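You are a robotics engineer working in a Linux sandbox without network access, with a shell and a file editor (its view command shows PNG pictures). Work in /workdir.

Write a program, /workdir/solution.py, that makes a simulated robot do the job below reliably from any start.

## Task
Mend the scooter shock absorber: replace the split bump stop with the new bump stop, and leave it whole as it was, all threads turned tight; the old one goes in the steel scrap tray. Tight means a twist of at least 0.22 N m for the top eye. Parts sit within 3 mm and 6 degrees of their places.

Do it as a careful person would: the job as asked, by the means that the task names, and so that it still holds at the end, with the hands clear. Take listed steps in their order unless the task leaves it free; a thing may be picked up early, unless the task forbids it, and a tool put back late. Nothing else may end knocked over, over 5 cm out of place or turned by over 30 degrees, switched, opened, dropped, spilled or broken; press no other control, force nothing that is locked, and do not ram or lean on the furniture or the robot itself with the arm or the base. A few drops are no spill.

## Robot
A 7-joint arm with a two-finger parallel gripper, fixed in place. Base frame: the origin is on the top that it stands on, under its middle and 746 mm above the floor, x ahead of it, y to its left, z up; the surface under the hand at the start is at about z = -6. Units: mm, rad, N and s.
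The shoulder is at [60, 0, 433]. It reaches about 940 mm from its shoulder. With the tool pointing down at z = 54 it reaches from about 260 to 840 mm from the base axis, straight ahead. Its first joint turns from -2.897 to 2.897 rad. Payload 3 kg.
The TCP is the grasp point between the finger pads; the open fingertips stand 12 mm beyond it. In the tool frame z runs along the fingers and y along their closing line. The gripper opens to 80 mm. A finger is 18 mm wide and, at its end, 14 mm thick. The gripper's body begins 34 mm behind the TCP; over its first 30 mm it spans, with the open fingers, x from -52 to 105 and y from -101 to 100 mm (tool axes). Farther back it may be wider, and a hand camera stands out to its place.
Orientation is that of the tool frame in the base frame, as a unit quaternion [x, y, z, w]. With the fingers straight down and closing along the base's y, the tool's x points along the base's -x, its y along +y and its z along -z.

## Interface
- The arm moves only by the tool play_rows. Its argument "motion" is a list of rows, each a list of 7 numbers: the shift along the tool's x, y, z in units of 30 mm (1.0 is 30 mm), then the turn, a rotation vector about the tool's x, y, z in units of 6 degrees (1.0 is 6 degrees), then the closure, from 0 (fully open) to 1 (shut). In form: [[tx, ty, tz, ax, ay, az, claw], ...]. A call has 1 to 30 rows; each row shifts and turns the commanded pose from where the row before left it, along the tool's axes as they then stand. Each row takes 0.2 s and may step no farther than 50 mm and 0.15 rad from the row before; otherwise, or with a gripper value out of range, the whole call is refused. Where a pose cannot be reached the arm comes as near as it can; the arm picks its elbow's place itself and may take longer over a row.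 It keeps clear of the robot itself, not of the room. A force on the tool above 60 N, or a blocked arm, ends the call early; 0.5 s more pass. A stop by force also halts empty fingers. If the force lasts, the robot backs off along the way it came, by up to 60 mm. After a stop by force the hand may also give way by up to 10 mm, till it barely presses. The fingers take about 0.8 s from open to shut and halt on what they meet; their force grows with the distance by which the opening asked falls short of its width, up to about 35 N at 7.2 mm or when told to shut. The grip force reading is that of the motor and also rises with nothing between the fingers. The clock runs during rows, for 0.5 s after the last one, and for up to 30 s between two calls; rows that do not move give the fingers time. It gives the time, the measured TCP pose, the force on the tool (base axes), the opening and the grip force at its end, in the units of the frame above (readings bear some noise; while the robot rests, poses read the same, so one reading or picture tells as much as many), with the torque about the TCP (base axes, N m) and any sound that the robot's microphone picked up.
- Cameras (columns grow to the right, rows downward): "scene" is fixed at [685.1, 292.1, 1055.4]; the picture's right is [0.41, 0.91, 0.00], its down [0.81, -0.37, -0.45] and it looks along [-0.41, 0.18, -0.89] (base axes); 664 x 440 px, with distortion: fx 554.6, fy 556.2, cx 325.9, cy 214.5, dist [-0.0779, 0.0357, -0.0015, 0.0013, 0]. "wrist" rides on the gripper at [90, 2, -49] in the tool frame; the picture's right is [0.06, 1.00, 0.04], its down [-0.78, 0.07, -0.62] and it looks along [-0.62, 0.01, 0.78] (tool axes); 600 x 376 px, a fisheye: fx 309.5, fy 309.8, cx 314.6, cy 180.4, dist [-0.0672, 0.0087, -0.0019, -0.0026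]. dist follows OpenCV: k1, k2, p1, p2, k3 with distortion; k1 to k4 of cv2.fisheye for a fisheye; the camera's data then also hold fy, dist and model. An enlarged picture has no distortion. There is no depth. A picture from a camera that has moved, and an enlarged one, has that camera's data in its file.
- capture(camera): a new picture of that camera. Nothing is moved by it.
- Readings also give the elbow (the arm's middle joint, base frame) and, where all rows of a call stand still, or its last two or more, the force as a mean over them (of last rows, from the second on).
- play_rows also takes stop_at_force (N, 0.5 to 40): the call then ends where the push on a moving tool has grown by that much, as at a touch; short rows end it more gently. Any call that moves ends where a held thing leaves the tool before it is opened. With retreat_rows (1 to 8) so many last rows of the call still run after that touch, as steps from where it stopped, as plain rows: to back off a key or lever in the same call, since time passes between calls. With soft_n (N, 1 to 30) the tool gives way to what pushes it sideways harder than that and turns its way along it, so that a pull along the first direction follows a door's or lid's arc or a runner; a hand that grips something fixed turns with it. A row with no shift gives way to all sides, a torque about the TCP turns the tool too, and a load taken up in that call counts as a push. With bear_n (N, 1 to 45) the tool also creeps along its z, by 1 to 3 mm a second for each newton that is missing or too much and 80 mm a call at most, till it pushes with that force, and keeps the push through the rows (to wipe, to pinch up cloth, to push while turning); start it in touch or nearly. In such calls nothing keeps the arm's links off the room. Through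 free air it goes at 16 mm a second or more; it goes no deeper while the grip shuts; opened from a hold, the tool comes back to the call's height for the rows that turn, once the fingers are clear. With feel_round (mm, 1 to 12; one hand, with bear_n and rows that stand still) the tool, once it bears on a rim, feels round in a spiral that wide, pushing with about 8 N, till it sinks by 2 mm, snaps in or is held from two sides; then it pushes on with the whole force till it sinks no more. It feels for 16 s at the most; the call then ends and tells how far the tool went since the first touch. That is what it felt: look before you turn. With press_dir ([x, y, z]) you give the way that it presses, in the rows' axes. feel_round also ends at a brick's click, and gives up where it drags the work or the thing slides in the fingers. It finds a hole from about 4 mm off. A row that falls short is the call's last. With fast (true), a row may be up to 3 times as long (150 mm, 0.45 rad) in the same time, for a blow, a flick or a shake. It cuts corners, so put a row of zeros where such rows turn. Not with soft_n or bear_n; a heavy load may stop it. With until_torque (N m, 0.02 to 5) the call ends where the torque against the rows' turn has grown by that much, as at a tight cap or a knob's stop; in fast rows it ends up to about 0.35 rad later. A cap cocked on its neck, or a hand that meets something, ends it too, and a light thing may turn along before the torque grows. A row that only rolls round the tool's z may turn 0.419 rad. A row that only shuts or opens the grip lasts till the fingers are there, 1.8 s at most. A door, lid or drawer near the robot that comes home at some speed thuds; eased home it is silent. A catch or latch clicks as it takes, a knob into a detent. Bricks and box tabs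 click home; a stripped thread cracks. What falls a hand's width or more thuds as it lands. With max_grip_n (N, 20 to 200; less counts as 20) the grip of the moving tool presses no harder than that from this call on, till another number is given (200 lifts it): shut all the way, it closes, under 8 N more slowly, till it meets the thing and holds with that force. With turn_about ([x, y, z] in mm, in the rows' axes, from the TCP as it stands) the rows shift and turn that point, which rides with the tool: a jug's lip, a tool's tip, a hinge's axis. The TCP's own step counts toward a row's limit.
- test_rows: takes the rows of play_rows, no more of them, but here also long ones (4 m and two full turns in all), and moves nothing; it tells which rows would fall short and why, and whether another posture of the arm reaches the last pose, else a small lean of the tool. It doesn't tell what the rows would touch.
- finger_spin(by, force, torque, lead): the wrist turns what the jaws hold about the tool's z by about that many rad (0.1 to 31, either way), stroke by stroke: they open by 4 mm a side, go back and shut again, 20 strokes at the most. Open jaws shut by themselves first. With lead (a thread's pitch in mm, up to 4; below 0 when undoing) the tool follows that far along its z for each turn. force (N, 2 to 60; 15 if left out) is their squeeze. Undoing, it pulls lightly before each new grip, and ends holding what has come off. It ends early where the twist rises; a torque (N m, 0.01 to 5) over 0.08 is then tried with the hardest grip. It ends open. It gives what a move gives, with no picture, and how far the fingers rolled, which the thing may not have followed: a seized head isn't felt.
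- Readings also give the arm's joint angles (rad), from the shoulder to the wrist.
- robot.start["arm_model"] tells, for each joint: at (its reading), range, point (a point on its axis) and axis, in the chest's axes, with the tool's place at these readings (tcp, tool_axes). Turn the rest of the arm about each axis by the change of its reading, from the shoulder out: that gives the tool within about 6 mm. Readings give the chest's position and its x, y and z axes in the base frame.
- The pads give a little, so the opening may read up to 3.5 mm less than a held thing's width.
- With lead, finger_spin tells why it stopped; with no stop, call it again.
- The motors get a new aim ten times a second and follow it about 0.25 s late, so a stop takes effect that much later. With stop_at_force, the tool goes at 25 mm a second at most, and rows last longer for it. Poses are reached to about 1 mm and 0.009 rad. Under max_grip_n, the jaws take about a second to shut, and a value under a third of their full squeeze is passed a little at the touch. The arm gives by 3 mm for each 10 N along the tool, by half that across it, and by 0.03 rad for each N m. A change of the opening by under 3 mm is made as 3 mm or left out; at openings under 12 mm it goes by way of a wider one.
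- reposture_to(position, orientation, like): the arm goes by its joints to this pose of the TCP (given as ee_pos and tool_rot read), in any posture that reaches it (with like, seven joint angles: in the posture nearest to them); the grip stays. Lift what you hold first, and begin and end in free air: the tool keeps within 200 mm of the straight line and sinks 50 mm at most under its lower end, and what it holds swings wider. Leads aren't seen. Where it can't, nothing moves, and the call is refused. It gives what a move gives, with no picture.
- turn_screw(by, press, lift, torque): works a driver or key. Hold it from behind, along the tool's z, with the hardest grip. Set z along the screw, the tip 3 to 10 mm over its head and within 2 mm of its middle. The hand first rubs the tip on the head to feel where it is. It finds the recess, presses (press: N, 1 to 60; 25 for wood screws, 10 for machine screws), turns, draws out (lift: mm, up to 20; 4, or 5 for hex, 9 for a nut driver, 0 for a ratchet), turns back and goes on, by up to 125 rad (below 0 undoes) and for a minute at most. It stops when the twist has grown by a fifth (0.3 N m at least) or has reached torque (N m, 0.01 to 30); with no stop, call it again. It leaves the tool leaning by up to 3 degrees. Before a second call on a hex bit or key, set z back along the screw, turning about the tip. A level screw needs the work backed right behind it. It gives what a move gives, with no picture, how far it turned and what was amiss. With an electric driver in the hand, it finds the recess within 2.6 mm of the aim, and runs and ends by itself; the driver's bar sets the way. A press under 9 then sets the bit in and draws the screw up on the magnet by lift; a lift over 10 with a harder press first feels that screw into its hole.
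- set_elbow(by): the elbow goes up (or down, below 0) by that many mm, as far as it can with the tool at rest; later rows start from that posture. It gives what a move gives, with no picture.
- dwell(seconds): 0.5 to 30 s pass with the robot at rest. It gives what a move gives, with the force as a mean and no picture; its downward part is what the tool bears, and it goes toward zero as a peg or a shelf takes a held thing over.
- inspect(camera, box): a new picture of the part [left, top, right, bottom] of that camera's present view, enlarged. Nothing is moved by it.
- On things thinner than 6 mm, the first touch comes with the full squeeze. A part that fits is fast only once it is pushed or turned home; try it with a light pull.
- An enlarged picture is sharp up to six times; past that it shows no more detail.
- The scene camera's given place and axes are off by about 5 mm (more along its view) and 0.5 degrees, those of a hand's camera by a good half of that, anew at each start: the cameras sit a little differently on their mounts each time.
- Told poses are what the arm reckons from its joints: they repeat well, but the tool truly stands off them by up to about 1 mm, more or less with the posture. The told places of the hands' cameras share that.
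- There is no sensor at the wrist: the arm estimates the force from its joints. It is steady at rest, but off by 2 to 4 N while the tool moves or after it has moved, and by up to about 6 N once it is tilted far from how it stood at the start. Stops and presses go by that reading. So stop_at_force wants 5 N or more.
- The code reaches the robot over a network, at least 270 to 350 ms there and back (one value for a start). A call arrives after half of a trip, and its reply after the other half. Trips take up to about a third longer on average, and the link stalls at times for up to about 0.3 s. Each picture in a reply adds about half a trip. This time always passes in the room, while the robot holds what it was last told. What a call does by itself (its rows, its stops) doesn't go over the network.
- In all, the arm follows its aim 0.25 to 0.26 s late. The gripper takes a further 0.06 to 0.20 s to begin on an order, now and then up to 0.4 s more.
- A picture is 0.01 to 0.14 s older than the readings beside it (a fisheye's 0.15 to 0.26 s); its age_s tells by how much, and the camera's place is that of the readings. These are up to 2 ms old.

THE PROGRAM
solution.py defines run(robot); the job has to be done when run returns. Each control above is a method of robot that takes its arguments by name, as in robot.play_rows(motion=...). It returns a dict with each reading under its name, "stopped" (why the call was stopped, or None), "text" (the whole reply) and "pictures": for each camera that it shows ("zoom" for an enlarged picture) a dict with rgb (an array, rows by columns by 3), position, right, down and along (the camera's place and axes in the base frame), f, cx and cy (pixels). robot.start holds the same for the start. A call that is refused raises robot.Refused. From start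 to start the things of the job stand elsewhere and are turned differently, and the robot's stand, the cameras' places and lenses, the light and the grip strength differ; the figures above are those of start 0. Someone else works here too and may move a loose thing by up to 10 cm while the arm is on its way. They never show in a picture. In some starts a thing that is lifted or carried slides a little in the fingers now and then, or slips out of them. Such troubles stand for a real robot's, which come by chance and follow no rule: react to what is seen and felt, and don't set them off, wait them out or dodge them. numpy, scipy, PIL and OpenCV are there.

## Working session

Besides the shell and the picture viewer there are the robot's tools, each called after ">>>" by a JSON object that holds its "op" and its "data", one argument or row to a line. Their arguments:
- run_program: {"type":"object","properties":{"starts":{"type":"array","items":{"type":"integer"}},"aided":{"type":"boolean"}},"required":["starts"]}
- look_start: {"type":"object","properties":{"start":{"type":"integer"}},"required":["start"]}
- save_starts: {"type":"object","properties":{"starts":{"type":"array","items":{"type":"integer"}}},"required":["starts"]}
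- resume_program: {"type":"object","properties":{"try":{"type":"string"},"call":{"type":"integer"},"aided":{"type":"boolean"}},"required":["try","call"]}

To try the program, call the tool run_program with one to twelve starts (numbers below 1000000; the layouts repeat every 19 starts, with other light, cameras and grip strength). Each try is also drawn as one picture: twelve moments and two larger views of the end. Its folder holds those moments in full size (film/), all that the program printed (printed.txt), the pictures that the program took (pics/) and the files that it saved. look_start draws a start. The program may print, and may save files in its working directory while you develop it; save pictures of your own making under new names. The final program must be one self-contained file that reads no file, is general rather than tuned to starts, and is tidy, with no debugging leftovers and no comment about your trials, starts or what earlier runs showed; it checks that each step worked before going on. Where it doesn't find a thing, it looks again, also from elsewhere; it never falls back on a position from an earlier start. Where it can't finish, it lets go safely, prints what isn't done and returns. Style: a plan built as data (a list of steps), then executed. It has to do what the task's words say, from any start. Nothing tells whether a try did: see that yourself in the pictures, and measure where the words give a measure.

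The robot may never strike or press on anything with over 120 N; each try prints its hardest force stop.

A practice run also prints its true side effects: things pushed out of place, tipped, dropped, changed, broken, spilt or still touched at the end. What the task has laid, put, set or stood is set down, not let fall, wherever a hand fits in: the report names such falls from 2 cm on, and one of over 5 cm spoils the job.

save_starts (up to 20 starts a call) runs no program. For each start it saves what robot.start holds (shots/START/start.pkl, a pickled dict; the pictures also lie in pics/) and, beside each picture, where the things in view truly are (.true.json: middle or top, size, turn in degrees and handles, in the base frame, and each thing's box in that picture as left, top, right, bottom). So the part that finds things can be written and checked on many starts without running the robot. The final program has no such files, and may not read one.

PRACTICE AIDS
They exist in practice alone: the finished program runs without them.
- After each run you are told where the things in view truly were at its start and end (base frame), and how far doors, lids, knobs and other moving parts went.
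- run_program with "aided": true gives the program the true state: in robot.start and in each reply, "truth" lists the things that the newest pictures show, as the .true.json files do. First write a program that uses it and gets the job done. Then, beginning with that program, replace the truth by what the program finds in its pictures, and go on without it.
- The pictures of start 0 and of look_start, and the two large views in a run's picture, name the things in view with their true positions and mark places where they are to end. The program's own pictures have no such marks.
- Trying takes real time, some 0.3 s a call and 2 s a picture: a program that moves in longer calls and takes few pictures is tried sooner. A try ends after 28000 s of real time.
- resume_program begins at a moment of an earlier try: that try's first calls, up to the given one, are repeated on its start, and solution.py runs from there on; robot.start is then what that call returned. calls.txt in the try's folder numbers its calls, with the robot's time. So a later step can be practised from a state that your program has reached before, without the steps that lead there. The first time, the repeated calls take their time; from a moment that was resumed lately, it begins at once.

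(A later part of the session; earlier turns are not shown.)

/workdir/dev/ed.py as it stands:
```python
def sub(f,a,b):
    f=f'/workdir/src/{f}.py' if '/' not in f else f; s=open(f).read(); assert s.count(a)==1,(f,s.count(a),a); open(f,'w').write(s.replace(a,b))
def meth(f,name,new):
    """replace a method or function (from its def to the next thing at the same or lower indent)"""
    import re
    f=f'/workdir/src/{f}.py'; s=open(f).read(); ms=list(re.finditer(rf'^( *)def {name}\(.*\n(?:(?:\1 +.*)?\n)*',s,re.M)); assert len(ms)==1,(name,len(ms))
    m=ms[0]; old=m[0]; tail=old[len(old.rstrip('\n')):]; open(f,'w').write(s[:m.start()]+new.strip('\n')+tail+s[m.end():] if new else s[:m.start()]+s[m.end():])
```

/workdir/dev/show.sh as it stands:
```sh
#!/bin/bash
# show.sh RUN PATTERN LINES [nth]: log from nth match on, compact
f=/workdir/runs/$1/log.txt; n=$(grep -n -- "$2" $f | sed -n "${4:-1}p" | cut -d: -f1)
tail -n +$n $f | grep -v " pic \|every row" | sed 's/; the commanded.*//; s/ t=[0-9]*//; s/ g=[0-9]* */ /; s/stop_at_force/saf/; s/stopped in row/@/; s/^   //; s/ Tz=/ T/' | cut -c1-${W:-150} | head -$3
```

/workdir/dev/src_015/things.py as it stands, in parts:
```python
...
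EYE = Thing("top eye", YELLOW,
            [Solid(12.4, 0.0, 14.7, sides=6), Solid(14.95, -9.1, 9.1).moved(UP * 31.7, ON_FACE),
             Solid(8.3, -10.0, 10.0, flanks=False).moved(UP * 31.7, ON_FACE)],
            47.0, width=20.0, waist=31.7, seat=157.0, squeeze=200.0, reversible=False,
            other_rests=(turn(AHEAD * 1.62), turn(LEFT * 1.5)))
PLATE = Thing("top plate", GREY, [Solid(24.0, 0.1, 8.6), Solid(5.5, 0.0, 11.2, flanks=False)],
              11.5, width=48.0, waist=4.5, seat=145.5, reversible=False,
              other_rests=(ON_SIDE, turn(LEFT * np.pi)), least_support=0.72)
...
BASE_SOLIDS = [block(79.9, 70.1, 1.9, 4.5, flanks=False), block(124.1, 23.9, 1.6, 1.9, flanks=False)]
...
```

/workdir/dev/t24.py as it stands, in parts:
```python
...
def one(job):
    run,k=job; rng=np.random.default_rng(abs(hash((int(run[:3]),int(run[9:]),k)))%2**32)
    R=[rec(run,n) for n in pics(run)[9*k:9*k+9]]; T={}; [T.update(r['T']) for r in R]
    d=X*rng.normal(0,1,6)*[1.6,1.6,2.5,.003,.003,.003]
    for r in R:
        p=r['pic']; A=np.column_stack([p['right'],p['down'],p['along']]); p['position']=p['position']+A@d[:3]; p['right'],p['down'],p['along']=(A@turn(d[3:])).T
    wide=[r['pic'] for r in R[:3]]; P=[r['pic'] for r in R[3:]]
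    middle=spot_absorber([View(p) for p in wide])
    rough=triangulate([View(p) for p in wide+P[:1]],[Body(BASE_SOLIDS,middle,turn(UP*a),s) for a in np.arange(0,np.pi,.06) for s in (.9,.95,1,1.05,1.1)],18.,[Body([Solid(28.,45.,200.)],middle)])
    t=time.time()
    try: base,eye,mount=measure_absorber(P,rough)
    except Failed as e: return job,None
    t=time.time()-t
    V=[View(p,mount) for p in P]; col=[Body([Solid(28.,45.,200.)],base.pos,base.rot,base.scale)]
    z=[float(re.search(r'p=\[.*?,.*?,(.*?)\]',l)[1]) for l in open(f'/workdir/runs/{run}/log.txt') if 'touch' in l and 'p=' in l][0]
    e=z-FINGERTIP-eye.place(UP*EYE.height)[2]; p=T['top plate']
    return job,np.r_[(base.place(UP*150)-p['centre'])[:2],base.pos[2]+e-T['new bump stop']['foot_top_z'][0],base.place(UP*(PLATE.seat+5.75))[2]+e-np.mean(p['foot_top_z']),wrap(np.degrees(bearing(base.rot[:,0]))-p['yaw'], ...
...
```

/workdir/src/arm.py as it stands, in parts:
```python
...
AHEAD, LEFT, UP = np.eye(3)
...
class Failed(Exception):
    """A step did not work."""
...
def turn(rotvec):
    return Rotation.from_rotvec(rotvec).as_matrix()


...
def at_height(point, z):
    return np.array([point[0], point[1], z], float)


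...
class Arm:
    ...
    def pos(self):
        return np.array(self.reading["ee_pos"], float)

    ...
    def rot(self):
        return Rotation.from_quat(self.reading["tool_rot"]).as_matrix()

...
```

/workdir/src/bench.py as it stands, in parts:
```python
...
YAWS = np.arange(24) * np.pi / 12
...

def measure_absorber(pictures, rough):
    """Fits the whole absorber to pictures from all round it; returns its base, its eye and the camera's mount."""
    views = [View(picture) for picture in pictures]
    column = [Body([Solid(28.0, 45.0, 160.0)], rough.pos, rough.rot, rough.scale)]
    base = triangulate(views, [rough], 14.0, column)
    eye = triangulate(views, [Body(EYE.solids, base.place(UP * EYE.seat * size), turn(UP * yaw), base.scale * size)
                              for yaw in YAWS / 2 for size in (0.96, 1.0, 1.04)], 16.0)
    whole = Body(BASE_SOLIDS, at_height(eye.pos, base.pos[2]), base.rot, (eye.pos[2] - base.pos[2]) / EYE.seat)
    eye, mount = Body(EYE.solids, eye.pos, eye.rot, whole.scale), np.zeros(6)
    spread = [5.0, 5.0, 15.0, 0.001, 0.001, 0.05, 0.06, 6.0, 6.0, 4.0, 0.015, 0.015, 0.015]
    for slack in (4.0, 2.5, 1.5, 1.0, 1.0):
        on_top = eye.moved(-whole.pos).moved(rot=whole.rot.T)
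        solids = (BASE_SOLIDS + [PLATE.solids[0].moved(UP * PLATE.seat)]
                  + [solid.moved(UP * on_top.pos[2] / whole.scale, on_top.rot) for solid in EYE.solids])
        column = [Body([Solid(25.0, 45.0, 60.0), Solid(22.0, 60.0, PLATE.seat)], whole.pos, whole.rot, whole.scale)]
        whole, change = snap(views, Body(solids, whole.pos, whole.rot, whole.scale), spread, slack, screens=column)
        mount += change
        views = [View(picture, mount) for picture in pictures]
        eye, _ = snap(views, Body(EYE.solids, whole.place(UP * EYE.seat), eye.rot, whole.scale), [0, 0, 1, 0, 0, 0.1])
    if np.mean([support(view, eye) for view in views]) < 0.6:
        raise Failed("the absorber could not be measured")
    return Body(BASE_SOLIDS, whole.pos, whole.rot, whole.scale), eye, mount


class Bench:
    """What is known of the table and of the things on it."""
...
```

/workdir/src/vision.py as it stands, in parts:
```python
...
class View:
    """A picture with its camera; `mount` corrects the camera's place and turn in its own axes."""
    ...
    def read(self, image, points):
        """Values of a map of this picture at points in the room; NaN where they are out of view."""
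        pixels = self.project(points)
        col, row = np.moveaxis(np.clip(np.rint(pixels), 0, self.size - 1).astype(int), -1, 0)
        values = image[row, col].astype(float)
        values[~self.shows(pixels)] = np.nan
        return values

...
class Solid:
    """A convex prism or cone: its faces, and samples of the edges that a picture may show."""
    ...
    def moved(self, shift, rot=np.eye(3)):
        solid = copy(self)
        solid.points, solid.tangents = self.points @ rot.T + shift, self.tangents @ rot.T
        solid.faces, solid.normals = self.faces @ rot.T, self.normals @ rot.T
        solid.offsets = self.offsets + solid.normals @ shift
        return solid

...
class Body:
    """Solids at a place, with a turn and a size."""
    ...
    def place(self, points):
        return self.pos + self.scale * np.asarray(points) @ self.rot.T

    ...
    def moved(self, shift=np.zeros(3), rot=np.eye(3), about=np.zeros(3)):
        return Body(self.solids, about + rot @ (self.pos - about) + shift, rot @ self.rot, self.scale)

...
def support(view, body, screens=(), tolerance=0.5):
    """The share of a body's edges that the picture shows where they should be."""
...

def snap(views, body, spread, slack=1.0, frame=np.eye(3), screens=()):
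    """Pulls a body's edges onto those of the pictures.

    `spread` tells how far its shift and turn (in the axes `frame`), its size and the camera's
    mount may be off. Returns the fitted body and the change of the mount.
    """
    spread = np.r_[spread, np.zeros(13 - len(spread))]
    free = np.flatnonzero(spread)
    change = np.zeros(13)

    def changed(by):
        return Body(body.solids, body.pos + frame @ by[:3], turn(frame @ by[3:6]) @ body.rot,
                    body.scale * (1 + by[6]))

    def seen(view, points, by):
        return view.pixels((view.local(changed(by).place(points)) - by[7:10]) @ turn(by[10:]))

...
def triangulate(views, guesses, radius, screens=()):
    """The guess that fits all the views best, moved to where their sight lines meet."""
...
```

```bash
cd /workdir/dev && export OMP_NUM_THREADS=1 OPENBLAS_NUM_THREADS=1; python3 - <<'E'
from ed import *
sub('vision','frame=np.eye(3), screens=()):\n    """Pulls','frame=np.eye(3), screens=(), mount=np.zeros(6)):\n    """Pulls')
sub('vision','Returns the fitted body and the change of the mount.','Returns the fitted body and mount.')
sub('vision','change = np.zeros(13)','change = np.r_[np.zeros(7), mount]')
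meth('bench','measure_absorber','''
def measure_absorber(pictures, rough):
    """Fits the whole absorber to pictures from all round it; returns its base, its eye and the camera's mount."""
    views = as_given = [View(picture) for picture in pictures]
    column = [Body([Solid(28.0, 45.0, 160.0)], rough.pos, rough.rot, rough.scale)]
    base = triangulate(views, [rough], 14.0, column)
    eye = triangulate(views, [Body(EYE.solids, base.place(UP * EYE.seat * size), turn(UP * yaw), base.scale * size)
                              for yaw in YAWS / 2 for size in (0.92, 0.96, 1.0, 1.04, 1.08)], 16.0)
    whole = Body(BASE_SOLIDS, at_height(eye.pos, base.pos[2]), base.rot, (eye.pos[2] - base.pos[2]) / EYE.seat)
    eye, mount = Body(EYE.solids, eye.pos, eye.rot, whole.scale), np.zeros(6)
    spread = [5.0, 5.0, 15.0, 0.001, 0.001, 0.05, 0.06, 2.0, 2.0, 3.0, 0.004, 0.004, 0.004]
    for slack in (4.0, 3.0, 2.0, 1.5, 1.0, 1.0):
        on_top = eye.moved(-whole.pos).moved(rot=whole.rot.T)
        solids = (BASE_SOLIDS + [PLATE.solids[0].moved(UP * PLATE.seat)]
                  + [solid.moved(UP * on_top.pos[2] / whole.scale, on_top.rot) for solid in EYE.solids])
        column = [Body([Solid(25.0, 45.0, 60.0), Solid(22.0, 60.0, PLATE.seat)], whole.pos, whole.rot, whole.scale)]
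        whole, mount = snap(as_given, Body(solids, whole.pos, whole.rot, whole.scale), spread, slack,
                            screens=column, mount=mount)
        views = [View(picture, mount) for picture in pictures]
        eye, _ = snap(views, Body(EYE.solids, whole.place(UP * EYE.seat), eye.rot, whole.scale),
                      [0.0, 0.0, 1.0, 0.0, 0.0, 0.1], slack)
    if np.mean([support(view, whole, column) for view in views]) < 0.65:
        raise Failed("the absorber could not be measured")
    return Body(BASE_SOLIDS, whole.pos, whole.rot, whole.scale), eye, mount
''')
E
python3 t24.py 013,014,016; X=1.5 python3 t24.py 013,014,016 | tail -15
```

```text
013_start17 0 [-0.5 -0.5 -3.6 -2.6  0.5 -1.1 -3.6  1.9  1.6  9.5  9.2  3.3]
013_start18 0 [ 0.2 -1.5 -0.9 -1.   0.2 -3.7 -1.6  3.2  3.3  9.7  8.9  3. ]
014_start14 0 [-0.1  1.   1.4  0.  -0.4 -5.1  0.4 -3.8 -1.   9.8  8.8  3. ]
014_start18 0 [ 0.2 -1.5 -0.6 -0.8  0.2 -1.7 -1.8  3.5  2.6  9.9  9.   3.1]
014_start6 0 [ 0.1  0.3  1.4  0.3  0.3 -2.5 -2.9 -1.1 -1.8  9.8  9.   3.2]
016_start28 0 [-0.8 -0.1  1.8 -0.4 -0.2  1.6  1.6 -1.5  0.1  9.8  9.   3.1]
016_start30 0 [ 0.9  0.8  1.8  0.6  0.2 -5.4  3.7 -1.2  0.6  9.5  8.8  3.4]
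016_start31 0 [-0.3  0.   1.9  1.1  0.7  1.7 -0.1 -6.1 -2.6  9.8  8.7  3.2]
016_start31 1 [-0.4 -0.   1.4  1.   0.6  3.2 -1.5 -5.7 -2.4  9.5  8.8  3.2]
016_start31 2 [-0.4  0.1  1.7  1.   0.7  2.2 -0.7 -6.5 -2.8  9.6  8.8  3.1]
016_start31 3 [-0.2  0.5  1.1  0.4  0.8  1.  -0.5 -7.7 -3.7  9.9  7.8  3. ]
39 of 39 x y level plate yaw ez mount3 supB supE t
[-0.    0.07  0.11 -0.28  0.14 -1.66 -0.81 -0.71 -0.02  9.61  8.89  3.15]
[0.41 0.6  1.06 0.67 0.39 2.65 2.49 3.11 1.97 0.23 0.28 0.1 ]
[-1.19 -1.49 -3.61 -2.59 -0.58 -6.09 -4.51 -7.71 -4.49  8.93  7.76  2.99]
[0.9  1.24 1.89 1.11 0.75 4.72 4.11 4.6  3.97 9.98 9.35 3.37]
013_start18 0 [ 0.2 -1.5 -0.8 -0.9  0.1 -5.2 -2.2  3.7  3.4  9.7  8.9  3. ]
013_start7 0 [ 0.3  0.4 -1.4 -0.6  0.1 -3.1  5.5  2.6  1.7  9.7  9.1  3.1]
014_start14 0 [-0.1  0.9  1.4 -0.  -0.6 -0.3 -3.2 -2.2  1.6  9.8  8.9  2.9]
014_start18 0 None
016_start28 0 [-0.8 -0.1  1.8 -0.6 -0.2  0.4  3.4 -0.2  2.7  9.6  9.1  3.1]
016_start30 0 [ 0.9  0.8  1.7  0.6  0.7 -9.   9.7  5.8  5.3  9.5  8.8  3.2]
016_start31 0 [-0.3  0.   1.5  1.   0.5 -2.4  5.9 -7.  -4.6  9.5  8.7  3.1]
016_start31 1 [-0.3  0.   1.2  0.6  1.2  4.4  2.9 -7.4 -3.2  9.4  8.8  3.1]
016_start31 2 [-0.4  0.1  1.6  1.   0.8  5.4  5.5 -2.6 -1.4  9.4  8.8  3.2]
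016_start31 3 [-0.3  0.2  1.   0.4  0.6 -0.2 -3.2 -8.3 -4.5  9.8  7.6  3. ]
38 of 39 x y level plate yaw ez mount3 supB supE t
[-0.01  0.1   0.1  -0.28  0.19 -1.91 -0.56  0.14  0.5   9.58  8.88  3.11]
[0.42 0.55 1.02 0.65 0.48 3.73 5.49 4.17 3.03 0.22 0.3  0.11]
[ -1.17  -1.49  -3.56  -2.58  -0.81 -12.06 -11.71  -8.44  -7.32   8.88   7.62   2.86]
[ 0.94  1.24  1.78  1.03  1.22  5.44 10.48  7.79  5.96  9.93  9.35  3.25]
```

```bash
cd /workdir/dev && export OMP_NUM_THREADS=1 OPENBLAS_NUM_THREADS=1; X=2.5 python3 t24.py 013,014,016 | grep "None\| of "; cp ../src/bench.py /tmp/bench_a.py; python3 - <<'E'
from ed import *
sub('bench','''    column = [Body([Solid(28.0, 45.0, 160.0)], rough.pos, rough.rot, rough.scale)]
    base = triangulate(views, [rough], 14.0, column)
''','')
sub('bench','def measure_absorber(pictures, rough)','def measure_absorber(pictures, base)')
E
X=2.5 python3 t24.py 013,014,016 | grep "None\| of "
```

```text
014_start13 0 None
014_start18 0 None
014_start8 0 None
016_start28 0 None
016_start31 1 None
34 of 39 x y level plate yaw ez mount3 supB supE t
014_start13 0 None
014_start14 0 None
014_start8 0 None
016_start22 0 None
016_start28 0 None
016_start31 1 None
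33 of 39 x y level plate yaw ez mount3 supB supE t
```

```bash
cd /workdir/dev && export OMP_NUM_THREADS=1 OPENBLAS_NUM_THREADS=1; grep -n "def measure_absorber" -A24 ../src/bench.py; python3 t24.py 013,014,016 | tail -6;  X=1.5 python3 t24.py 013,014,016 | grep "None\| of "
```

```text
27:def measure_absorber(pictures, base):
28-    """Fits the whole absorber to pictures from all round it; returns its base, its eye and the camera's mount."""
29-    views = as_given = [View(picture) for picture in pictures]
30-    eye = triangulate(views, [Body(EYE.solids, base.place(UP * EYE.seat * size), turn(UP * yaw), base.scale * size)
31-                              for yaw in YAWS / 2 for size in (0.92, 0.96, 1.0, 1.04, 1.08)], 16.0)
32-    whole = Body(BASE_SOLIDS, at_height(eye.pos, base.pos[2]), base.rot, (eye.pos[2] - base.pos[2]) / EYE.seat)
33-    eye, mount = Body(EYE.solids, eye.pos, eye.rot, whole.scale), np.zeros(6)
34-    spread = [5.0, 5.0, 15.0, 0.001, 0.001, 0.05, 0.06, 2.0, 2.0, 3.0, 0.004, 0.004, 0.004]
35-    for slack in (4.0, 3.0, 2.0, 1.5, 1.0, 1.0):
36-        on_top = eye.moved(-whole.pos).moved(rot=whole.rot.T)
37-        solids = (BASE_SOLIDS + [PLATE.solids[0].moved(UP * PLATE.seat)]
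38-                  + [solid.moved(UP * on_top.pos[2] / whole.scale, on_top.rot) for solid in EYE.solids])
39-        column = [Body([Solid(25.0, 45.0, 60.0), Solid(22.0, 60.0, PLATE.seat)], whole.pos, whole.rot, whole.scale)]
40-        whole, mount = snap(as_given, Body(solids, whole.pos, whole.rot, whole.scale), spread, slack,
41-                            screens=column, mount=mount)
42-        views = [View(picture, mount) for picture in pictures]
43-        eye, _ = snap(views, Body(EYE.solids, whole.place(UP * EYE.seat), eye.rot, whole.scale),
44-                      [0.0, 0.0, 1.0, 0.0, 0.0, 0.1], slack)
45-    if np.mean([support(view, whole, column) for view in views]) < 0.65:
46-        raise Failed("the absorber could not be measured")
47-    return Body(BASE_SOLIDS, whole.pos, whole.rot, whole.scale), eye, mount
48-
49-
50-class Bench:
51-    """What is known of the table and of the things on it."""
016_start31 3 [-0.2  0.4  1.   0.4  0.7  1.1 -0.7 -7.7 -3.8  9.9  7.7  2.8]
39 of 39 x y level plate yaw ez mount3 supB supE t
[-0.    0.07  0.1  -0.29  0.14 -1.65 -0.82 -0.72 -0.02  9.6   8.89  3.01]
[0.41 0.6  1.05 0.65 0.39 2.66 2.48 3.12 1.98 0.23 0.29 0.12]
[-1.19 -1.49 -3.61 -2.59 -0.58 -6.09 -4.51 -7.73 -4.49  8.93  7.7   2.81]
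[ 0.9   1.24  1.81  1.02  0.75  4.72  4.1   4.6   3.97 10.    9.35  3.26]
016_start31 1 None
38 of 39 x y level plate yaw ez mount3 supB supE t
```

```bash
cd /workdir && for s in 22 30 25 33 19 23 35 36; do echo "== $s $(grep 'SURVEY tip' runs/016_start$s/log.txt | grep -o 'yaw [-0-9.]*')"; W=110 dev/show.sh 016_start$s "STEP screw the top" 1000 | grep "# ROD\|BORNE\|STEP" | sed 's/top eye err \S*//; s/tilt.*true \S*/true/; s/ tilt.*//' | tr '\n' ' ' | sed 's/# //g'; echo; done
```

```text
== 22 yaw 48.8
STEP screw the top eye on tight call 400 free_run 24.803946508643264 ROD[-0.3,-0.2,5.2]  yaw 74.3 true yaw 74 BORNE 0.55 yaw -118.0 ROD[-0.1,-0.0,-0.1]  yaw 61.2 true yaw 62 ROD[0.6,-0.1,5.2]  yaw 60.8 true yaw -118 BORNE 0.59 yaw -140.2 ROD[-0.1,-0.5,0.1]  yaw -140.6 true yaw -140 t ROD[0.1,0.1,5.1]  yaw 70.8 true yaw -109 BORNE 0.58 yaw -123.3 ROD[-0.1,-0.1,0.1]  yaw 56.2 true yaw -123 ROD[-0.1,0.1,5.3]  yaw 63.5 true yaw -116 BORNE 0.54 yaw -146.2 ROD[-0.0,-0.3,0.3]  yaw -146.3 true yaw -146 ti STEP take the hand clear call 860 free_run 24.803946508643264 
== 30 yaw 42.2
STEP screw the top eye on tight call 371 free_run 27.783789593611605 ROD[-0.2,-0.1,5.7]  yaw 88.1 true yaw -92 BORNE 0.69 yaw -121.8 ROD[-0.2,-0.2,0.1]  yaw 57.0 true yaw 58 ROD[-0.2,-0.1,5.3]  yaw 74.0 true yaw -106 BORNE 0.51 yaw -130.9 ROD[-0.1,-0.2,0.2]  yaw 48.5 true yaw 49 ROD[-0.0,-0.0,5.5]  yaw 67.5 true yaw -112 BORNE 0.65 yaw -143.2 ROD[-0.1,-0.5,0.1]  yaw -144.0 true yaw 37 ROD[-0.2,-0.2,5.3]  yaw 73.9 true yaw -106 BORNE 0.53 yaw -131.5 ROD[0.1,-0.2,0.3]  yaw 47.8 true yaw 48 STEP take the hand clear call 864 free_run 27.783789593611605 
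== 25 yaw 40.9
STEP screw the top eye on tight call 333 free_run 24.793510699553853 ROD[-0.5,-0.2,5.8]  yaw 97.1 true yaw 97 BORNE 0.66 yaw -24.4 ROD[-0.4,0.1,-0.1]  yaw 155.7 true yaw -24 ti ROD[-0.3,-0.2,5.4]  yaw 162.5 true yaw 163 t BORNE 0.55 yaw -133.1 ROD[-0.1,0.1,0.1]  yaw 46.5 true yaw 47 ROD[-0.5,0.1,5.4]  yaw 157.4 true yaw 157 til BORNE 0.6 yaw -134.4 ROD[-0.1,-0.0,0.0]  yaw 44.9 true yaw 45 til STEP take the hand clear call 683 free_run 24.793510699553853 
== 33 yaw 48.1
STEP screw the top eye on tight call 380 free_run 24.723315397607355 ROD[-0.3,-0.0,6.6]  yaw 86.6 true yaw 85 BORNE 0.55 yaw -69.6 ROD[-0.0,-0.4,0.5]  yaw 110.5 true yaw -70 ROD[-0.1,-0.2,6.4]  yaw -156.9 true yaw -157 t BORNE 0.76 yaw -150.7 ROD[0.1,-0.4,0.5]  yaw -150.7 true yaw 30 ROD[0.2,-0.2,6.5]  yaw -137.0 true yaw -137 til BORNE 0.53 yaw -116.7 ROD[0.0,-0.1,0.5]  yaw 63.8 true yaw 64 ROD[0.1,-0.2,6.4]  yaw -152.5 true yaw 28 BORNE 0.68 yaw -131.7 ROD[0.5,-0.5,0.5]  yaw -133.6 true yaw -131 til STEP take the hand clear call 858 free_run 24.723315397607355 
== 19 yaw 49.5
STEP screw the top eye on tight call 441 free_run 27.81101392615134 STEPFAIL screw the top eye on tight the part slipped out of the fingers STEP screw the top eye on tight call 455 free_run 27.81101392615134 ROD top eye NONE true [215,246,8] yaw 136 STEPFAIL screw the top eye on tight the hand was held up on its way: out of reach STEP screw the top eye on tight call 492 free_run 27.81101392615134 ROD[-0.0,-0.3,6.3]  yaw 142.1 true yaw 142 ti BORNE 0.61 yaw -103.5 ROD[0.1,-0.1,0.2]  yaw 76.6 true yaw -104 ti ROD[-0.2,-0.1,6.4]  yaw 116.0 true yaw 116 ti BORNE 0.53 yaw -128.2 ROD[0.3,-0.1,-0.3]  yaw -129.7 true yaw -128 STEP take the hand clear call 731 free_run 27.81101392615134 
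== 23 yaw 40.7
STEP screw the top eye on tight call 416 free_run 21.408415046465294 ROD[0.0,-0.3,5.0]  yaw -159.4 true yaw 22 til BORNE 0.51 yaw -105.1 ROD[0.0,-0.3,0.3]  yaw 74.6 true yaw 75 ROD[-0.2,-0.2,4.9]  yaw 167.1 true yaw 167 til BORNE 0.52 yaw -142.8 ROD[0.1,-0.0,-0.7]  yaw 37.9 true yaw -143 ti STEP take the hand clear call 623 free_run 21.408415046465294 
== 35 yaw 179.3
STEP screw the top eye on tight call 342 free_run 21.01543859690386 ROD[-0.3,-0.2,5.4]  yaw -16.0 true yaw 165 til BORNE 0.61 yaw -170.2 ROD[-0.1,-0.1,-1.0]  yaw -170.9 true yaw -170  ROD[-0.2,0.0,5.7]  yaw -25.7 true yaw -25 BORNE 0.57 yaw -179.1 ROD[-0.0,-0.2,-0.9]  yaw -179.5 true yaw 1 til STEP take the hand clear call 595 free_run 21.01543859690386 
== 36 yaw 39.9
STEP screw the top eye on tight call 353 free_run 20.78642533816017 STEPFAIL screw the top eye on tight (dev drop) STEP screw the top eye on tight call 369 free_run 20.78642533816017 ROD top eye NONE true [432,214,22] yaw 30 ROD[0.0,-0.1,5.0]  yaw 47.8 true yaw 48 BORNE 0.65 yaw -37.0 ROD[-0.2,-0.1,-0.5]  yaw 142.7 true yaw -37 ti ROD[-0.2,-0.1,5.1]  yaw 125.5 true yaw 126 til BORNE 0.64 yaw -138.8 ROD[0.2,-0.2,-0.5]  yaw -139.8 true yaw 41 STEP take the hand clear call 598 free_run 20.78642533816017 
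```

```bash
cd /workdir && cat > dev/t25.py <<'E'
import re,sys,glob
for f in sorted(sum([glob.glob(f'/workdir/runs/{p}_*/log.txt') for p in sys.argv[1:]],[])):
    out=[];last=None;b=None;tag=''
    for l in open(f):
        if 'VARIANT' in l: tag=l.strip()
        m=re.search(r'# ROD\[.*?\] top eye .*? yaw (\S+)',l)
        if m:
            y=float(m[1])
            if b: out.append(f'{(y-last+90)%180-90:.0f}({b})'); b=None
            last=y
        m=re.search(r'BORNE (\S+)',l)
        if m: b=m[1][1:]
    if len(out)>1: print(f.split('/')[3],tag,*out)
E
python3 dev/t25.py 014 015 016; W=150 dev/show.sh 016_start22 "> unscrew" 130 5 | tail -n +42 | head -75
```

```text
014_start0  -58(.51) -56(.54)
014_start10  -43(.52) -41(.56)
014_start11  -36(.7) -33(.55) -34(.55)
014_start13  -72(.51) -66(.52) -68(.57)
014_start15  -26(.65) -28(.56)
014_start18  27(.77) 32(.61) 30(.69)
014_start3  -9(.56) -10(.58)
014_start6  60(.56) 62(.57)
014_start8  -60(.57) -57(.51)
015_start14  17(.56) 23(.56) 27(.55)
015_start2  -70(.63) -71(.51)
015_start3  -16(.56) -18(.6)
015_start9  -70(.76) -66(.51) -68(.51)
016_start19  -66(.61) -66(.53)
016_start22  -13(.55) -21(.59) -15(.58) -30(.54)
016_start23  54(.51) 51(.52)
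016_start25  59(.66) 64(.55) 68(.6)
016_start30  -31(.69) -26(.51) -32(.65) -26(.53)
016_start33  24(.55) 6(.76) 21(.53) 19(.68)
016_start35  25(.61) 26(.57)
016_start36  -85(.65) -85(.64)
782 [8] p=[175.0,408.1,186.7] y=30.3 tl=0.1 F=[0.0,0.6,0.4] T-0.08 w=20.2 
783 [1] p=[175.0,408.1,186.6] y=30.0 tl=0.0 F=[0.4,1.2,0.2] T-0.04 w=46.2 
784 [8] p=[174.5,408.0,186.8] y=-150.7 tl=0.4 F=[-0.5,1.0,0.2] T-0.04 w=46.2 
785 [2] p=[174.8,407.7,186.5] y=-149.8 tl=0.3 F=[-0.3,1.0,0.5] T-0.03 w=21.3 
786 [1] max_grip_n=200.0 p=[174.8,407.7,186.5] y=-149.8 tl=0.3 F=[-0.1,0.7,0.7] T-0.05 w=20.2 
787 [1] p=[174.8,407.6,186.5] y=-142.8 tl=0.4 F=[0.2,2.1,-0.6] T-0.06 w=20.2 
788 [8] p=[175.5,408.1,187.0] y=30.0 tl=0.2 F=[3.8,0.7,0.0] T-0.07 w=20.2 
789 [3] p=[175.4,408.4,191.6] y=29.8 tl=0.2 F=[0.7,0.9,-0.3] T0.01 w=20.2 
790 [20] p=[175.2,408.0,191.4] y=-115.9 tl=0.2 F=[-0.4,1.7,1.0] T0.02 w=20.2 
791 [6] saf=6 p=[175.0,407.7,187.1] y=-115.8 tl=0.4 F=[-0.5,1.0,0.8] T0.1 w=20.2 @ 3: touch
# > let_go
792 [1] p=[175.5,407.8,188.3] y=-115.8 tl=0.3 F=[-0.3,0.6,1.3] T0.08 w=36.4 
793 [5] p=[175.0,407.5,227.9] y=-115.8 tl=0.3 F=[0.6,1.9,0.3] T-0.16 w=36.4 
794 [7] p=[176.0,407.9,229.9] y=-105.4 tl=0.3 F=[0.1,0.8,0.4] T0.03 w=36.4 
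795 [7] p=[175.5,408.0,402.0] y=-105.4 tl=0.3 F=[0.5,1.3,-0.3] T-0.06 w=36.4 
796 reposture_toposition=[175.43524824638436,408.203606854248,399.9999999999996] like=[0.707,0.12,0.557,2.646,-0.173,0.4,0.586] orientation=[-0.603275
797 [7] p=[175.5,408.2,228.1] y=-105.8 tl=0.2 F=[-0.2,0.8,0.7] T-0.04 w=36.4 
# ROD[-0.1,0.1,5.3] top eye err [0.3,-0.6,0.3] yaw 63.5 tilt 0.1 (0.94, 0.94) true [175,409,178] yaw -116 tilt 0
# > take top eye
# CHOSE [175.3,408.4,186.6] twist 2.95 lean 0.0 open 45 room 148 
800 [30] p=[175.2,407.7,226.1] y=63.3 tl=0.2 F=[1.0,2.0,0.1] T0.0 w=45.4 
801 [7] saf=10 p=[174.9,408.1,200.6] y=63.3 tl=0.2 F=[0.9,1.9,0.5] T0.04 w=45.4 
802 [3] saf=10 p=[175.4,408.6,195.2] y=63.3 tl=0.2 F=[1.5,1.6,1.4] T0.01 w=45.4 
803 [2] saf=10 p=[175.7,408.0,191.0] y=63.3 tl=0.4 F=[0.8,2.4,1.5] T0.06 w=45.4 
804 [2] saf=10 p=[175.6,408.3,187.1] y=63.3 tl=0.4 F=[0.9,1.4,1.1] T0.04 w=45.4 
805 [2] p=[175.6,408.2,187.0] y=63.8 tl=0.4 F=[0.8,1.2,1.3] T0.12 w=21.3 
806 [1] max_grip_n=200.0 p=[175.6,408.2,187.0] y=63.8 tl=0.4 F=[0.4,1.1,1.4] T0.12 w=20.2 
# > screw_home
807 [2] p=[175.5,408.3,187.0] y=63.8 tl=0.3 F=[0.1,0.7,3.8] T0.12 w=20.2 
808 [10] p=[175.6,408.2,186.0] y=-151.1 tl=0.1 F=[-0.1,0.3,5.0] T-0.01 w=20.2 
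809 [1] p=[175.5,408.2,185.9] y=-151.4 tl=0.1 F=[0.9,1.3,0.6] T-0.01 w=46.2 
810 [8] p=[175.4,408.0,185.4] y=29.3 tl=0.4 F=[1.0,0.4,-0.1] T0.02 w=46.2 
811 [2] p=[175.5,407.9,185.4] y=29.0 tl=0.5 F=[1.0,0.4,-0.2] T0.04 w=21.3 
812 [1] max_grip_n=200.0 p=[175.5,408.1,185.5] y=29.0 tl=0.4 F=[0.9,0.9,-0.1] T0.02 w=20.2 
813 [8] p=[175.0,407.7,184.9] y=-151.0 tl=0.2 F=[-3.0,1.1,0.8] T-0.02 w=20.2 
814 [1] p=[175.5,408.2,184.4] y=-150.9 tl=0.5 F=[-0.1,2.0,0.1] T0.04 w=46.2 
815 [8] p=[175.5,408.5,184.4] y=29.5 tl=0.4 F=[0.4,0.9,0.6] T-0.07 w=46.2 
816 [2] p=[175.4,408.5,184.4] y=29.1 tl=0.4 F=[0.4,0.9,0.5] T-0.07 w=21.3 
817 [1] max_grip_n=200.0 p=[175.4,408.5,184.4] y=29.1 tl=0.4 F=[0.3,0.8,0.7] T-0.08 w=20.2 
818 [8] p=[175.2,408.0,184.0] y=-151.0 tl=0.2 F=[-0.7,2.0,0.7] T0.11 w=20.2 
819 [1] p=[175.3,408.0,183.9] y=-150.9 tl=0.5 F=[0.8,1.9,0.7] T0.08 w=46.2 
820 [8] p=[175.4,408.1,184.1] y=29.3 tl=0.4 F=[0.5,0.7,1.3] T-0.07 w=46.2 
821 [2] p=[175.4,408.1,183.9] y=29.0 tl=0.4 F=[0.7,0.7,1.4] T-0.1 w=21.3 
822 [1] max_grip_n=200.0 p=[175.3,408.2,184.0] y=29.0 tl=0.4 F=[0.7,0.7,1.6] T-0.11 w=20.2 
823 [8] p=[175.4,407.9,183.1] y=-151.4 tl=0.2 F=[-1.1,0.7,2.9] T-0.07 w=20.2 
824 [1] p=[175.5,407.9,183.1] y=-150.8 tl=0.3 F=[0.8,1.4,1.1] T-0.14 w=46.2 
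825 [8] p=[175.4,408.2,183.2] y=29.5 tl=0.3 F=[0.7,0.9,0.9] T0.02 w=46.2 
826 [2] p=[175.4,408.2,183.1] y=29.3 tl=0.3 F=[0.9,1.0,0.7] T0.02 w=21.3 
827 [1] max_grip_n=200.0 p=[175.6,408.0,183.1] y=29.2 tl=0.3 F=[1.3,0.1,0.7] T0.01 w=20.2 
828 [8] p=[175.3,408.0,182.6] y=-151.0 tl=0.4 F=[-0.7,0.6,1.0] T-0.08 w=20.2 
829 [1] p=[175.4,408.1,182.5] y=-150.8 tl=0.2 F=[1.5,0.8,0.5] T-0.13 w=46.2 
830 [8] p=[175.6,408.2,182.3] y=29.5 tl=0.4 F=[1.0,0.7,1.0] T-0.14 w=46.2 
831 [2] p=[175.6,408.1,182.1] y=29.1 tl=0.3 F=[0.8,1.2,1.2] T-0.13 w=21.3 
832 [1] max_grip_n=200.0 p=[175.5,408.2,182.6] y=29.1 tl=0.3 F=[0.3,1.6,1.5] T-0.14 w=20.2 
833 [8] p=[175.2,407.9,182.0] y=-151.2 tl=0.2 F=[-1.1,1.7,0.9] T-0.03 w=20.2 
834 [1] p=[175.3,407.9,181.9] y=-151.0 tl=0.3 F=[0.9,1.9,-0.2] T-0.07 w=46.2 
835 [8] p=[176.0,408.4,181.9] y=29.7 tl=0.3 F=[-0.4,1.4,1.2] T-0.02 w=46.2 
836 [2] p=[175.8,408.4,181.7] y=29.3 tl=0.3 F=[-0.3,1.4,1.1] T-0.02 w=21.3 
837 [1] max_grip_n=200.0 p=[175.9,408.4,181.7] y=29.3 tl=0.3 F=[-0.1,1.2,1.2] T0.0 w=20.2 
838 [4] p=[175.7,407.6,181.3] y=-40.4 tl=0.3 F=[0.9,0.0,2.1] T-0.09 w=20.2 
839 [30] until_torque=0.59 p=[174.9,407.6,181.2] y=-126.0 tl=0.3 F=[-3.3,-2.1,2.4] T-0.03 w=20.2 
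840 [9] until_torque=0.53 p=[174.7,407.8,181.1] y=-151.0 tl=0.2 F=[-4.2,0.6,1.2] T-0.15 w=20.2 
841 [1] p=[174.7,407.8,181.0] y=-151.2 tl=0.3 F=[0.7,1.0,-0.2] T-0.13 w=46.2 
842 [8] p=[175.4,408.1,181.4] y=29.3 tl=0.3 F=[0.9,1.0,1.0] T-0.04 w=46.2 
843 [2] p=[175.4,408.2,181.5] y=29.0 tl=0.3 F=[0.6,1.1,1.0] T0.0 w=21.3 
844 [1] max_grip_n=200.0 p=[175.4,408.1,181.5] y=29.0 tl=0.3 F=[1.0,1.3,1.1] T0.0 w=20.2 
845 [30] until_torque=0.5 p=[175.4,407.9,181.2] y=-56.7 tl=0.3 F=[-1.4,0.7,1.2] T-0.05 w=20.2 
846 [30] until_torque=0.55 p=[175.2,407.9,180.9] y=-140.4 tl=0.0 F=[0.2,1.5,1.3] T-0.36 w=20.2 @ 30: the torque grew by the amount asked
847 [1] p=[175.3,407.9,180.7] y=-140.3 tl=0.1 F=[1.0,2.3,2.4] T0.11 w=20.2 
848 [1] p=[175.3,407.9,180.6] y=-140.7 tl=0.3 F=[1.2,-0.6,-0.5] T0.36 w=20.2 
849 [1] p=[175.3,407.9,180.4] y=-141.6 tl=0.3 F=[1.2,3.7,-0.2] T0.48 w=20.2 
850 [1] p=[175.3,407.9,180.5] y=-142.4 tl=0.3 F=[1.8,2.7,-0.2] T0.39 w=20.2 
851 [3] until_torque=0.10999999999999999 p=[175.3,407.9,180.4] y=-146.1 tl=0.2 F=[0.0,-0.4,0.7] T-0.4 w=20.2 @ 3: the torque grew by the amount asked
852 [1] p=[175.3,407.9,180.3] y=-146.0 tl=0.3 F=[0.6,2.7,2.2] T-0.23 w=20.2 
853 [1] p=[175.2,408.0,180.0] y=-146.2 tl=0.4 F=[2.0,0.9,1.5] T0.54 w=20.2 
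```

```bash
cd /workdir && for s in 21 36; do W=150 dev/show.sh 016_start$s "STEP put the split" 40 | sed -n '12,34p'; echo; done; grep -h "tray err" runs/016_start21/log.txt runs/016_start36/log.txt | cut -c1-130
```

```text
# > lift
203 [16] saf=25 p=[175.5,370.6,187.3] y=-107.5 tl=39.8 F=[1.0,1.1,1.3] T-0.29 w=22.7 
# CHOSE [328.9,379.5,19.0] twist 0.09 lean 0.0 open 39 room 20 
205 [30] p=[332.0,383.2,85.0] y=-120.2 tl=0.0 F=[1.7,1.3,1.8] T0.13 w=22.7 
206 [1] p=[332.0,383.2,85.2] y=-120.3 tl=0.0 F=[1.7,1.2,1.9] T0.1 w=22.7 
# TABLE scrap tray err [-0.6,1.1,-0.7] yaw 66.0 tilt 0.0 (0.92, 1.0) true [331,384,5] yaw 66 tilt 0
# CHOSE [327.7,380.3,19.0] twist 0.09 lean 0.0 open 39 room 20 
209 [9] p=[327.2,379.8,29.3] y=-120.2 tl=0.0 F=[1.4,1.7,1.3] T-0.03 w=22.7 
210 [11] saf=5 p=[328.1,379.8,18.0] y=-120.3 tl=0.0 F=[0.7,1.9,-0.6] T0.0 w=22.7 @ 8: touch
# > let_go
211 [1] p=[328.1,379.7,17.9] y=-120.3 tl=0.0 F=[0.7,1.9,-0.6] T0.0 w=38.7 
212 [5] p=[328.0,379.5,49.0] y=-120.3 tl=0.0 F=[1.2,2.7,1.4] T-0.17 w=38.7 
213 [6] p=[331.1,383.9,69.7] y=-120.3 tl=0.0 F=[-0.3,1.0,1.3] T-0.13 w=38.7 
# TABLE split bump stop err [-0.2,0.3,-0.0] yaw -1.2 tilt 0.0 (0.9, 0.75) true [335,393,5] yaw 32 tilt 0
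# STEP fit the new bump stop call 214 free_run 23.839370943367015
# > take new bump stop
# CHOSE [276.1,513.9,14.9] twist 0.52 lean 0.0 open 44 room 17 
216 [20] p=[276.8,513.5,56.0] y=-83.1 tl=0.2 F=[0.8,0.1,1.2] T0.01 w=43.5 
# TABLE new bump stop err [-1.2,-0.1,0.7] yaw -0.8 tilt 0.0 (0.88, 0.94) true [276,514,1] yaw 111 tilt 0
# CHOSE [274.8,513.9,14.6] twist 0.52 lean 0.0 open 44 room 16 
219 [6] p=[275.3,513.2,33.9] y=-83.1 tl=0.2 F=[0.7,0.5,0.5] T-0.01 w=43.5 
220 [3] saf=10 p=[275.4,513.3,28.2] y=-83.1 tl=0.2 F=[0.9,-0.2,0.3] T0.01 w=43.5 
221 [2] saf=10 p=[274.6,514.0,24.2] y=-82.6 tl=0.2 F=[0.6,-0.9,0.3] T-0.04 w=43.5 

215 [2] saf=10 p=[360.8,333.2,128.0] y=-131.7 tl=40.6 F=[-0.3,-1.5,1.2] T-0.13 w=45.6 
216 [2] saf=10 p=[361.1,333.6,124.4] y=-131.7 tl=40.5 F=[-0.4,-0.8,0.5] T-0.11 w=45.6 
217 [1] max_grip_n=20.0 p=[361.3,333.5,124.2] y=-131.7 tl=40.3 F=[2.7,-2.2,0.6] T-0.18 w=24.3 
# > lift
218 [17] saf=25 p=[359.6,332.9,201.7] y=-131.7 tl=40.4 F=[-0.6,-2.4,-1.0] T-0.39 w=24.3 
# CHOSE [607.1,480.5,24.6] twist -0.2 lean 0.0 open 40 room 51 
220 [30] p=[610.5,482.5,222.8] y=-149.9 tl=0.3 F=[0.1,-0.1,-0.8] T-0.27 w=24.3 
221 [11] p=[610.8,482.4,89.2] y=-149.7 tl=0.3 F=[0.8,-1.3,1.0] T-0.09 w=24.3 
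# TABLE scrap tray err [0.8,0.4,-0.9] yaw 144.9 tilt 0.0 (0.93, 1.0) true [613,483,10] yaw 146 tilt 0
# CHOSE [610.0,481.2,24.7] twist -0.2 lean 0.0 open 40 room 52 
224 [9] p=[609.7,480.9,33.6] y=-149.9 tl=0.2 F=[0.6,-0.2,0.9] T-0.11 w=24.3 
225 [10] saf=5 p=[609.8,481.1,23.5] y=-149.9 tl=0.2 F=[1.3,-1.3,0.2] T-0.14 w=24.3 @ 9: touch
# > let_go
226 [1] p=[609.9,481.0,23.4] y=-149.9 tl=0.2 F=[1.4,-1.4,-0.3] T-0.15 w=40.2 
227 [5] p=[609.2,481.2,56.5] y=-149.9 tl=0.2 F=[0.9,-0.2,-0.2] T-0.19 w=40.2 
228 [6] p=[613.0,482.8,76.9] y=-149.9 tl=0.2 F=[1.9,-1.2,0.3] T-0.22 w=40.2 
# TABLE split bump stop err [0.4,0.4,-0.4] yaw -0.6 tilt 0.0 (0.92, 0.82) true [623,490,11] yaw 32 tilt 0
# STEP fit the new bump stop call 229 free_run 20.78642533816017
# > take new bump stop
# CHOSE [543.0,405.3,20.2] twist -0.0 lean 0.0 open 45 room 16 
231 [19] p=[542.4,404.9,61.5] y=-139.9 tl=0.1 F=[0.5,-0.5,0.7] T-0.01 w=45.4 
# TABLE new bump stop err [-0.5,0.3,0.1] yaw -0.2 tilt 0.0 (0.93, 0.96) true [543,405,7] yaw 171 tilt 0
# CHOSE [542.5,405.3,20.0] twist -0.0 lean 0.0 open 45 room 16 

   # TABLE scrap tray err [1.0,-0.5,-0.7] yaw 62.9 tilt 0.0 (0.92, 1.0) true [319,384,5] yaw 63 tilt 0
   # TABLE scrap tray err [0.7,0.2,-0.7] yaw 66.0 tilt 0.0 (0.92, 1.0) true [331,384,5] yaw 66 tilt 0
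   # TABLE scrap tray err [-0.6,1.1,-0.7] yaw 66.0 tilt 0.0 (0.92, 1.0) true [331,384,5] yaw 66 tilt 0
   # TABLE scrap tray err [0.6,-0.8,-0.9] yaw 150.2 tilt 0.0 (0.98, 1.0) true [604,475,10] yaw 151 tilt 0
   # TABLE scrap tray err [-2.1,-0.3,-1.0] yaw 142.5 tilt 0.0 (0.84, 0.91) true [613,483,10] yaw 146 tilt 0
   # TABLE scrap tray err [0.8,0.4,-0.9] yaw 144.9 tilt 0.0 (0.93, 1.0) true [613,483,10] yaw 146 tilt 0
   # TABLE scrap tray err [-0.8,1.1,-1.1] yaw 144.0 tilt 0.0 (0.89, 1.0) true [614,483,10] yaw 146 tilt 0
```

```bash
cd /workdir && for s in 23 28; do grep -B14 -A6 "passed its limit" runs/016_start$s/log.txt | grep -v " pic \|every row" | sed 's/ t=[0-9]*//' | cut -c1-170; echo; done
```

```text
   # > lift
290 [4] stop_at_force=25 p=[334.8,390.6,28.8] y=-80.2 tl=0.5 F=[0.3,0.1,0.5] Tz=-0.26 w=20.7 g=17 
   # > put_on_rod
291 [25] p=[283.0,280.2,217.8] y=-128.3 tl=0.1 F=[-0.5,0.3,1.9] Tz=-0.15 w=20.7 g=18 
   # CHOSE [282.7,280.1,134.6] twist 0.0 lean -0.0 open 37 room 68 
293 [6] p=[283.3,279.6,213.2] y=-128.3 tl=0.4 F=[-0.3,1.4,1.0] Tz=-0.05 w=20.7 g=18 
   # HAND[0.9,-0.0,-0.7]-0.2 new bump stop err [-0.9,-0.7,-0.3] yaw -48.3 tilt 0.2 (0.87, 0.78) true [284,280,201] yaw 158 tilt 0
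295 [6] p=[284.2,280.1,210.0] y=-128.3 tl=0.4 F=[-0.8,0.8,1.9] Tz=-0.01 w=20.7 g=18 
296 [3] stop_at_force=10 p=[284.1,280.0,203.4] y=-128.3 tl=0.4 F=[0.9,0.8,2.8] Tz=0.09 w=20.7 g=18 
297 [2] stop_at_force=10 p=[283.4,280.9,198.7] y=-128.3 tl=0.5 F=[0.4,1.7,1.1] Tz=-0.1 w=20.7 g=18 
298 [2] stop_at_force=10 p=[283.3,280.9,194.5] y=-128.8 tl=0.5 F=[-0.7,0.1,0.7] Tz=-0.08 w=20.7 g=18 
299 [21] stop_at_force=8 p=[282.9,281.0,174.2] y=-128.8 tl=0.7 F=[-1.2,0.7,1.5] Tz=-0.09 w=23.1 g=21 stopped in row 8: touch
300 [3] bear_n=8 feel_round=3 press_dir=[0.009612820776062011,0.0010287684854683042,0.9999532665640554] p=[282.9,280.8,132.5] y=-128.8 tl=0.7 F=[0.0,0.1,1.2] Tz=0.0 w=23.
301 [2] stop_at_force=8 p=[282.9,280.6,134.2] y=-128.8 tl=0.7 F=[0.0,1.7,1.4] Tz=-0.06 w=23.4 g=21 
   # > let_go
302 [1] p=[282.9,280.6,134.2] y=-128.8 tl=0.7 F=[-0.2,1.7,1.3] Tz=-0.07 w=39.3 g=0 
303 [4] p=[283.1,280.7,154.2] y=-128.8 tl=0.7 F=[0.5,0.5,1.9] Tz=-0.23 w=39.3 g=0 
304 [7] p=[282.7,280.2,210.6] y=-128.4 tl=0.3 F=[-1.4,1.0,0.3] Tz=-0.1 w=39.3 g=0 

98 [2] p=[104.9,428.8,191.4] y=-141.1 tl=0.2 F=[0.0,0.9,1.6] Tz=-0.01 w=21.1 g=0 
99 [1] max_grip_n=200.0 p=[104.6,429.1,191.5] y=-141.1 tl=0.1 F=[-3.6,3.4,-0.1] Tz=-0.03 w=20.1 g=49 
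100 [8] p=[104.4,428.6,191.9] y=39.2 tl=0.3 F=[0.1,2.9,0.7] Tz=-0.05 w=20.1 g=49 
101 [3] p=[104.2,428.5,196.7] y=38.8 tl=0.3 F=[-1.0,1.4,-0.4] Tz=-0.17 w=20.1 g=49 
   # > lift
102 [4] stop_at_force=25 p=[104.2,428.8,209.7] y=38.8 tl=0.3 F=[-1.1,0.2,0.9] Tz=-0.15 w=20.1 g=49 
   # > park True
   # CHOSE [248.1,449.1,32.6] twist 0.14 lean -0.0 open 40 room 15 
104 [30] p=[247.2,447.5,209.6] y=-105.0 tl=0.1 F=[-0.6,0.7,-0.5] Tz=0.06 w=20.1 g=49 
105 [11] p=[247.5,447.6,58.4] y=-105.0 tl=0.1 F=[-1.8,0.3,1.1] Tz=0.01 w=20.1 g=49 
   # HAND[-0.3,0.1,1.3]0.0 top eye err [-0.6,0.7,-0.3] yaw 75.0 tilt 0.1 (0.96, 0.98) true [248,447,49] yaw -105 tilt 0
107 [6] p=[247.3,447.3,40.5] y=-105.0 tl=0.1 F=[-1.7,0.2,-0.9] Tz=0.0 w=20.1 g=49 
108 [11] stop_at_force=5 p=[246.6,449.4,28.1] y=-105.0 tl=0.1 F=[0.0,1.4,0.7] Tz=-0.07 w=20.1 g=49 stopped in row 9: the force on the tool passed its limit at 62 N (the r
   # > let_go
109 [1] p=[246.9,449.5,28.4] y=-105.0 tl=0.1 F=[0.0,1.3,1.2] Tz=-0.07 w=36.0 g=0 
110 [5] p=[247.5,448.7,65.1] y=-105.0 tl=0.1 F=[-1.0,0.1,0.2] Tz=-0.15 w=36.0 g=0 
111 [6] p=[247.5,449.1,86.2] y=-105.0 tl=0.1 F=[-1.5,2.0,-0.2] Tz=-0.08 w=36.0 g=0 
   # TABLE top eye err [-1.3,-0.8,0.7] yaw 76.8 tilt 0.0 (0.96, 0.98) true [255,447,19] yaw -105 tilt 0
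```

```bash
cd /workdir && cat > dev/t26.py <<'E'
import re,sys,glob
from collections import defaultdict
D=defaultdict(list);N=defaultdict(int);FS=[]
for f in sorted(sum([glob.glob(f'/workdir/runs/{p}_*/log.txt') for p in sys.argv[1:]],[])):
    if '015_start17' in f: continue
    L=open(f).read().split('\n'); step='';z0=None;ctx=''
    for i,l in enumerate(L):
        if '# STEP ' in l: step=l.split('STEP ')[1].split(' call')[0]
        if '# > ' in l: ctx=l.split()[2]
        if '> put_on_rod' in l: N[step]+=1
        m=re.search(r'limit at (\d+)',l)
        if m: FS.append(f"{f.split('/')[3]}:{l.split()[0]} {step}/{ctx}{'/feel' if 'feel_round' in l else ''} {m[1]}")
        z=re.search(r' p=\[.*?,.*?,(.*?)\]',l)
        if z and 'stop_at_force=10' in l: z0=float(z[1])
        if 'feel_round' in l: D[step].append(f"{z0-3-zl:.0f}>{z0-3-float(z[1]):.0f}")
        if z: zl=float(z[1])
for k in N: print(k,N[k],*D[k])
print(*FS,sep='\n')
E
python3 dev/t26.py 013 014 015 016; grep "^300 " runs/016_start23/log.txt | cut -c150-
```

```text
fit the new bump stop 43 15>60 18>60 18>60 16>58 17>29 29>59 19>60 17>60 17>60 35>58 16>30 30>60 17>59 17>59 19>60
fit the stop ring 38 15>48 17>49 18>54 47>47 47>47 47>51 46>51
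fit the dust sleeve 38
fit the coil spring 34 72>99 93>95 96>95 95>96 95>95 95>95 95>95 -1>34 40>50 50>72 28>106
fit the top plate 29
screw the top eye on tight 33 -3>3 3>3 3>3 -0>6 5>11 6>11
014_start6:245 fit the stop ring/let_go 60
016_start23:300 fit the new bump stop/put_on_rod/feel 60
016_start28:108 unscrew the top eye/park 62
=[0.0,0.1,1.2] Tz=0.0 w=23.4 g=23 stopped in row 3: the force on the tool passed its limit at 60 N (the readings are from after the stop); the commanded pose is now the measured one
```

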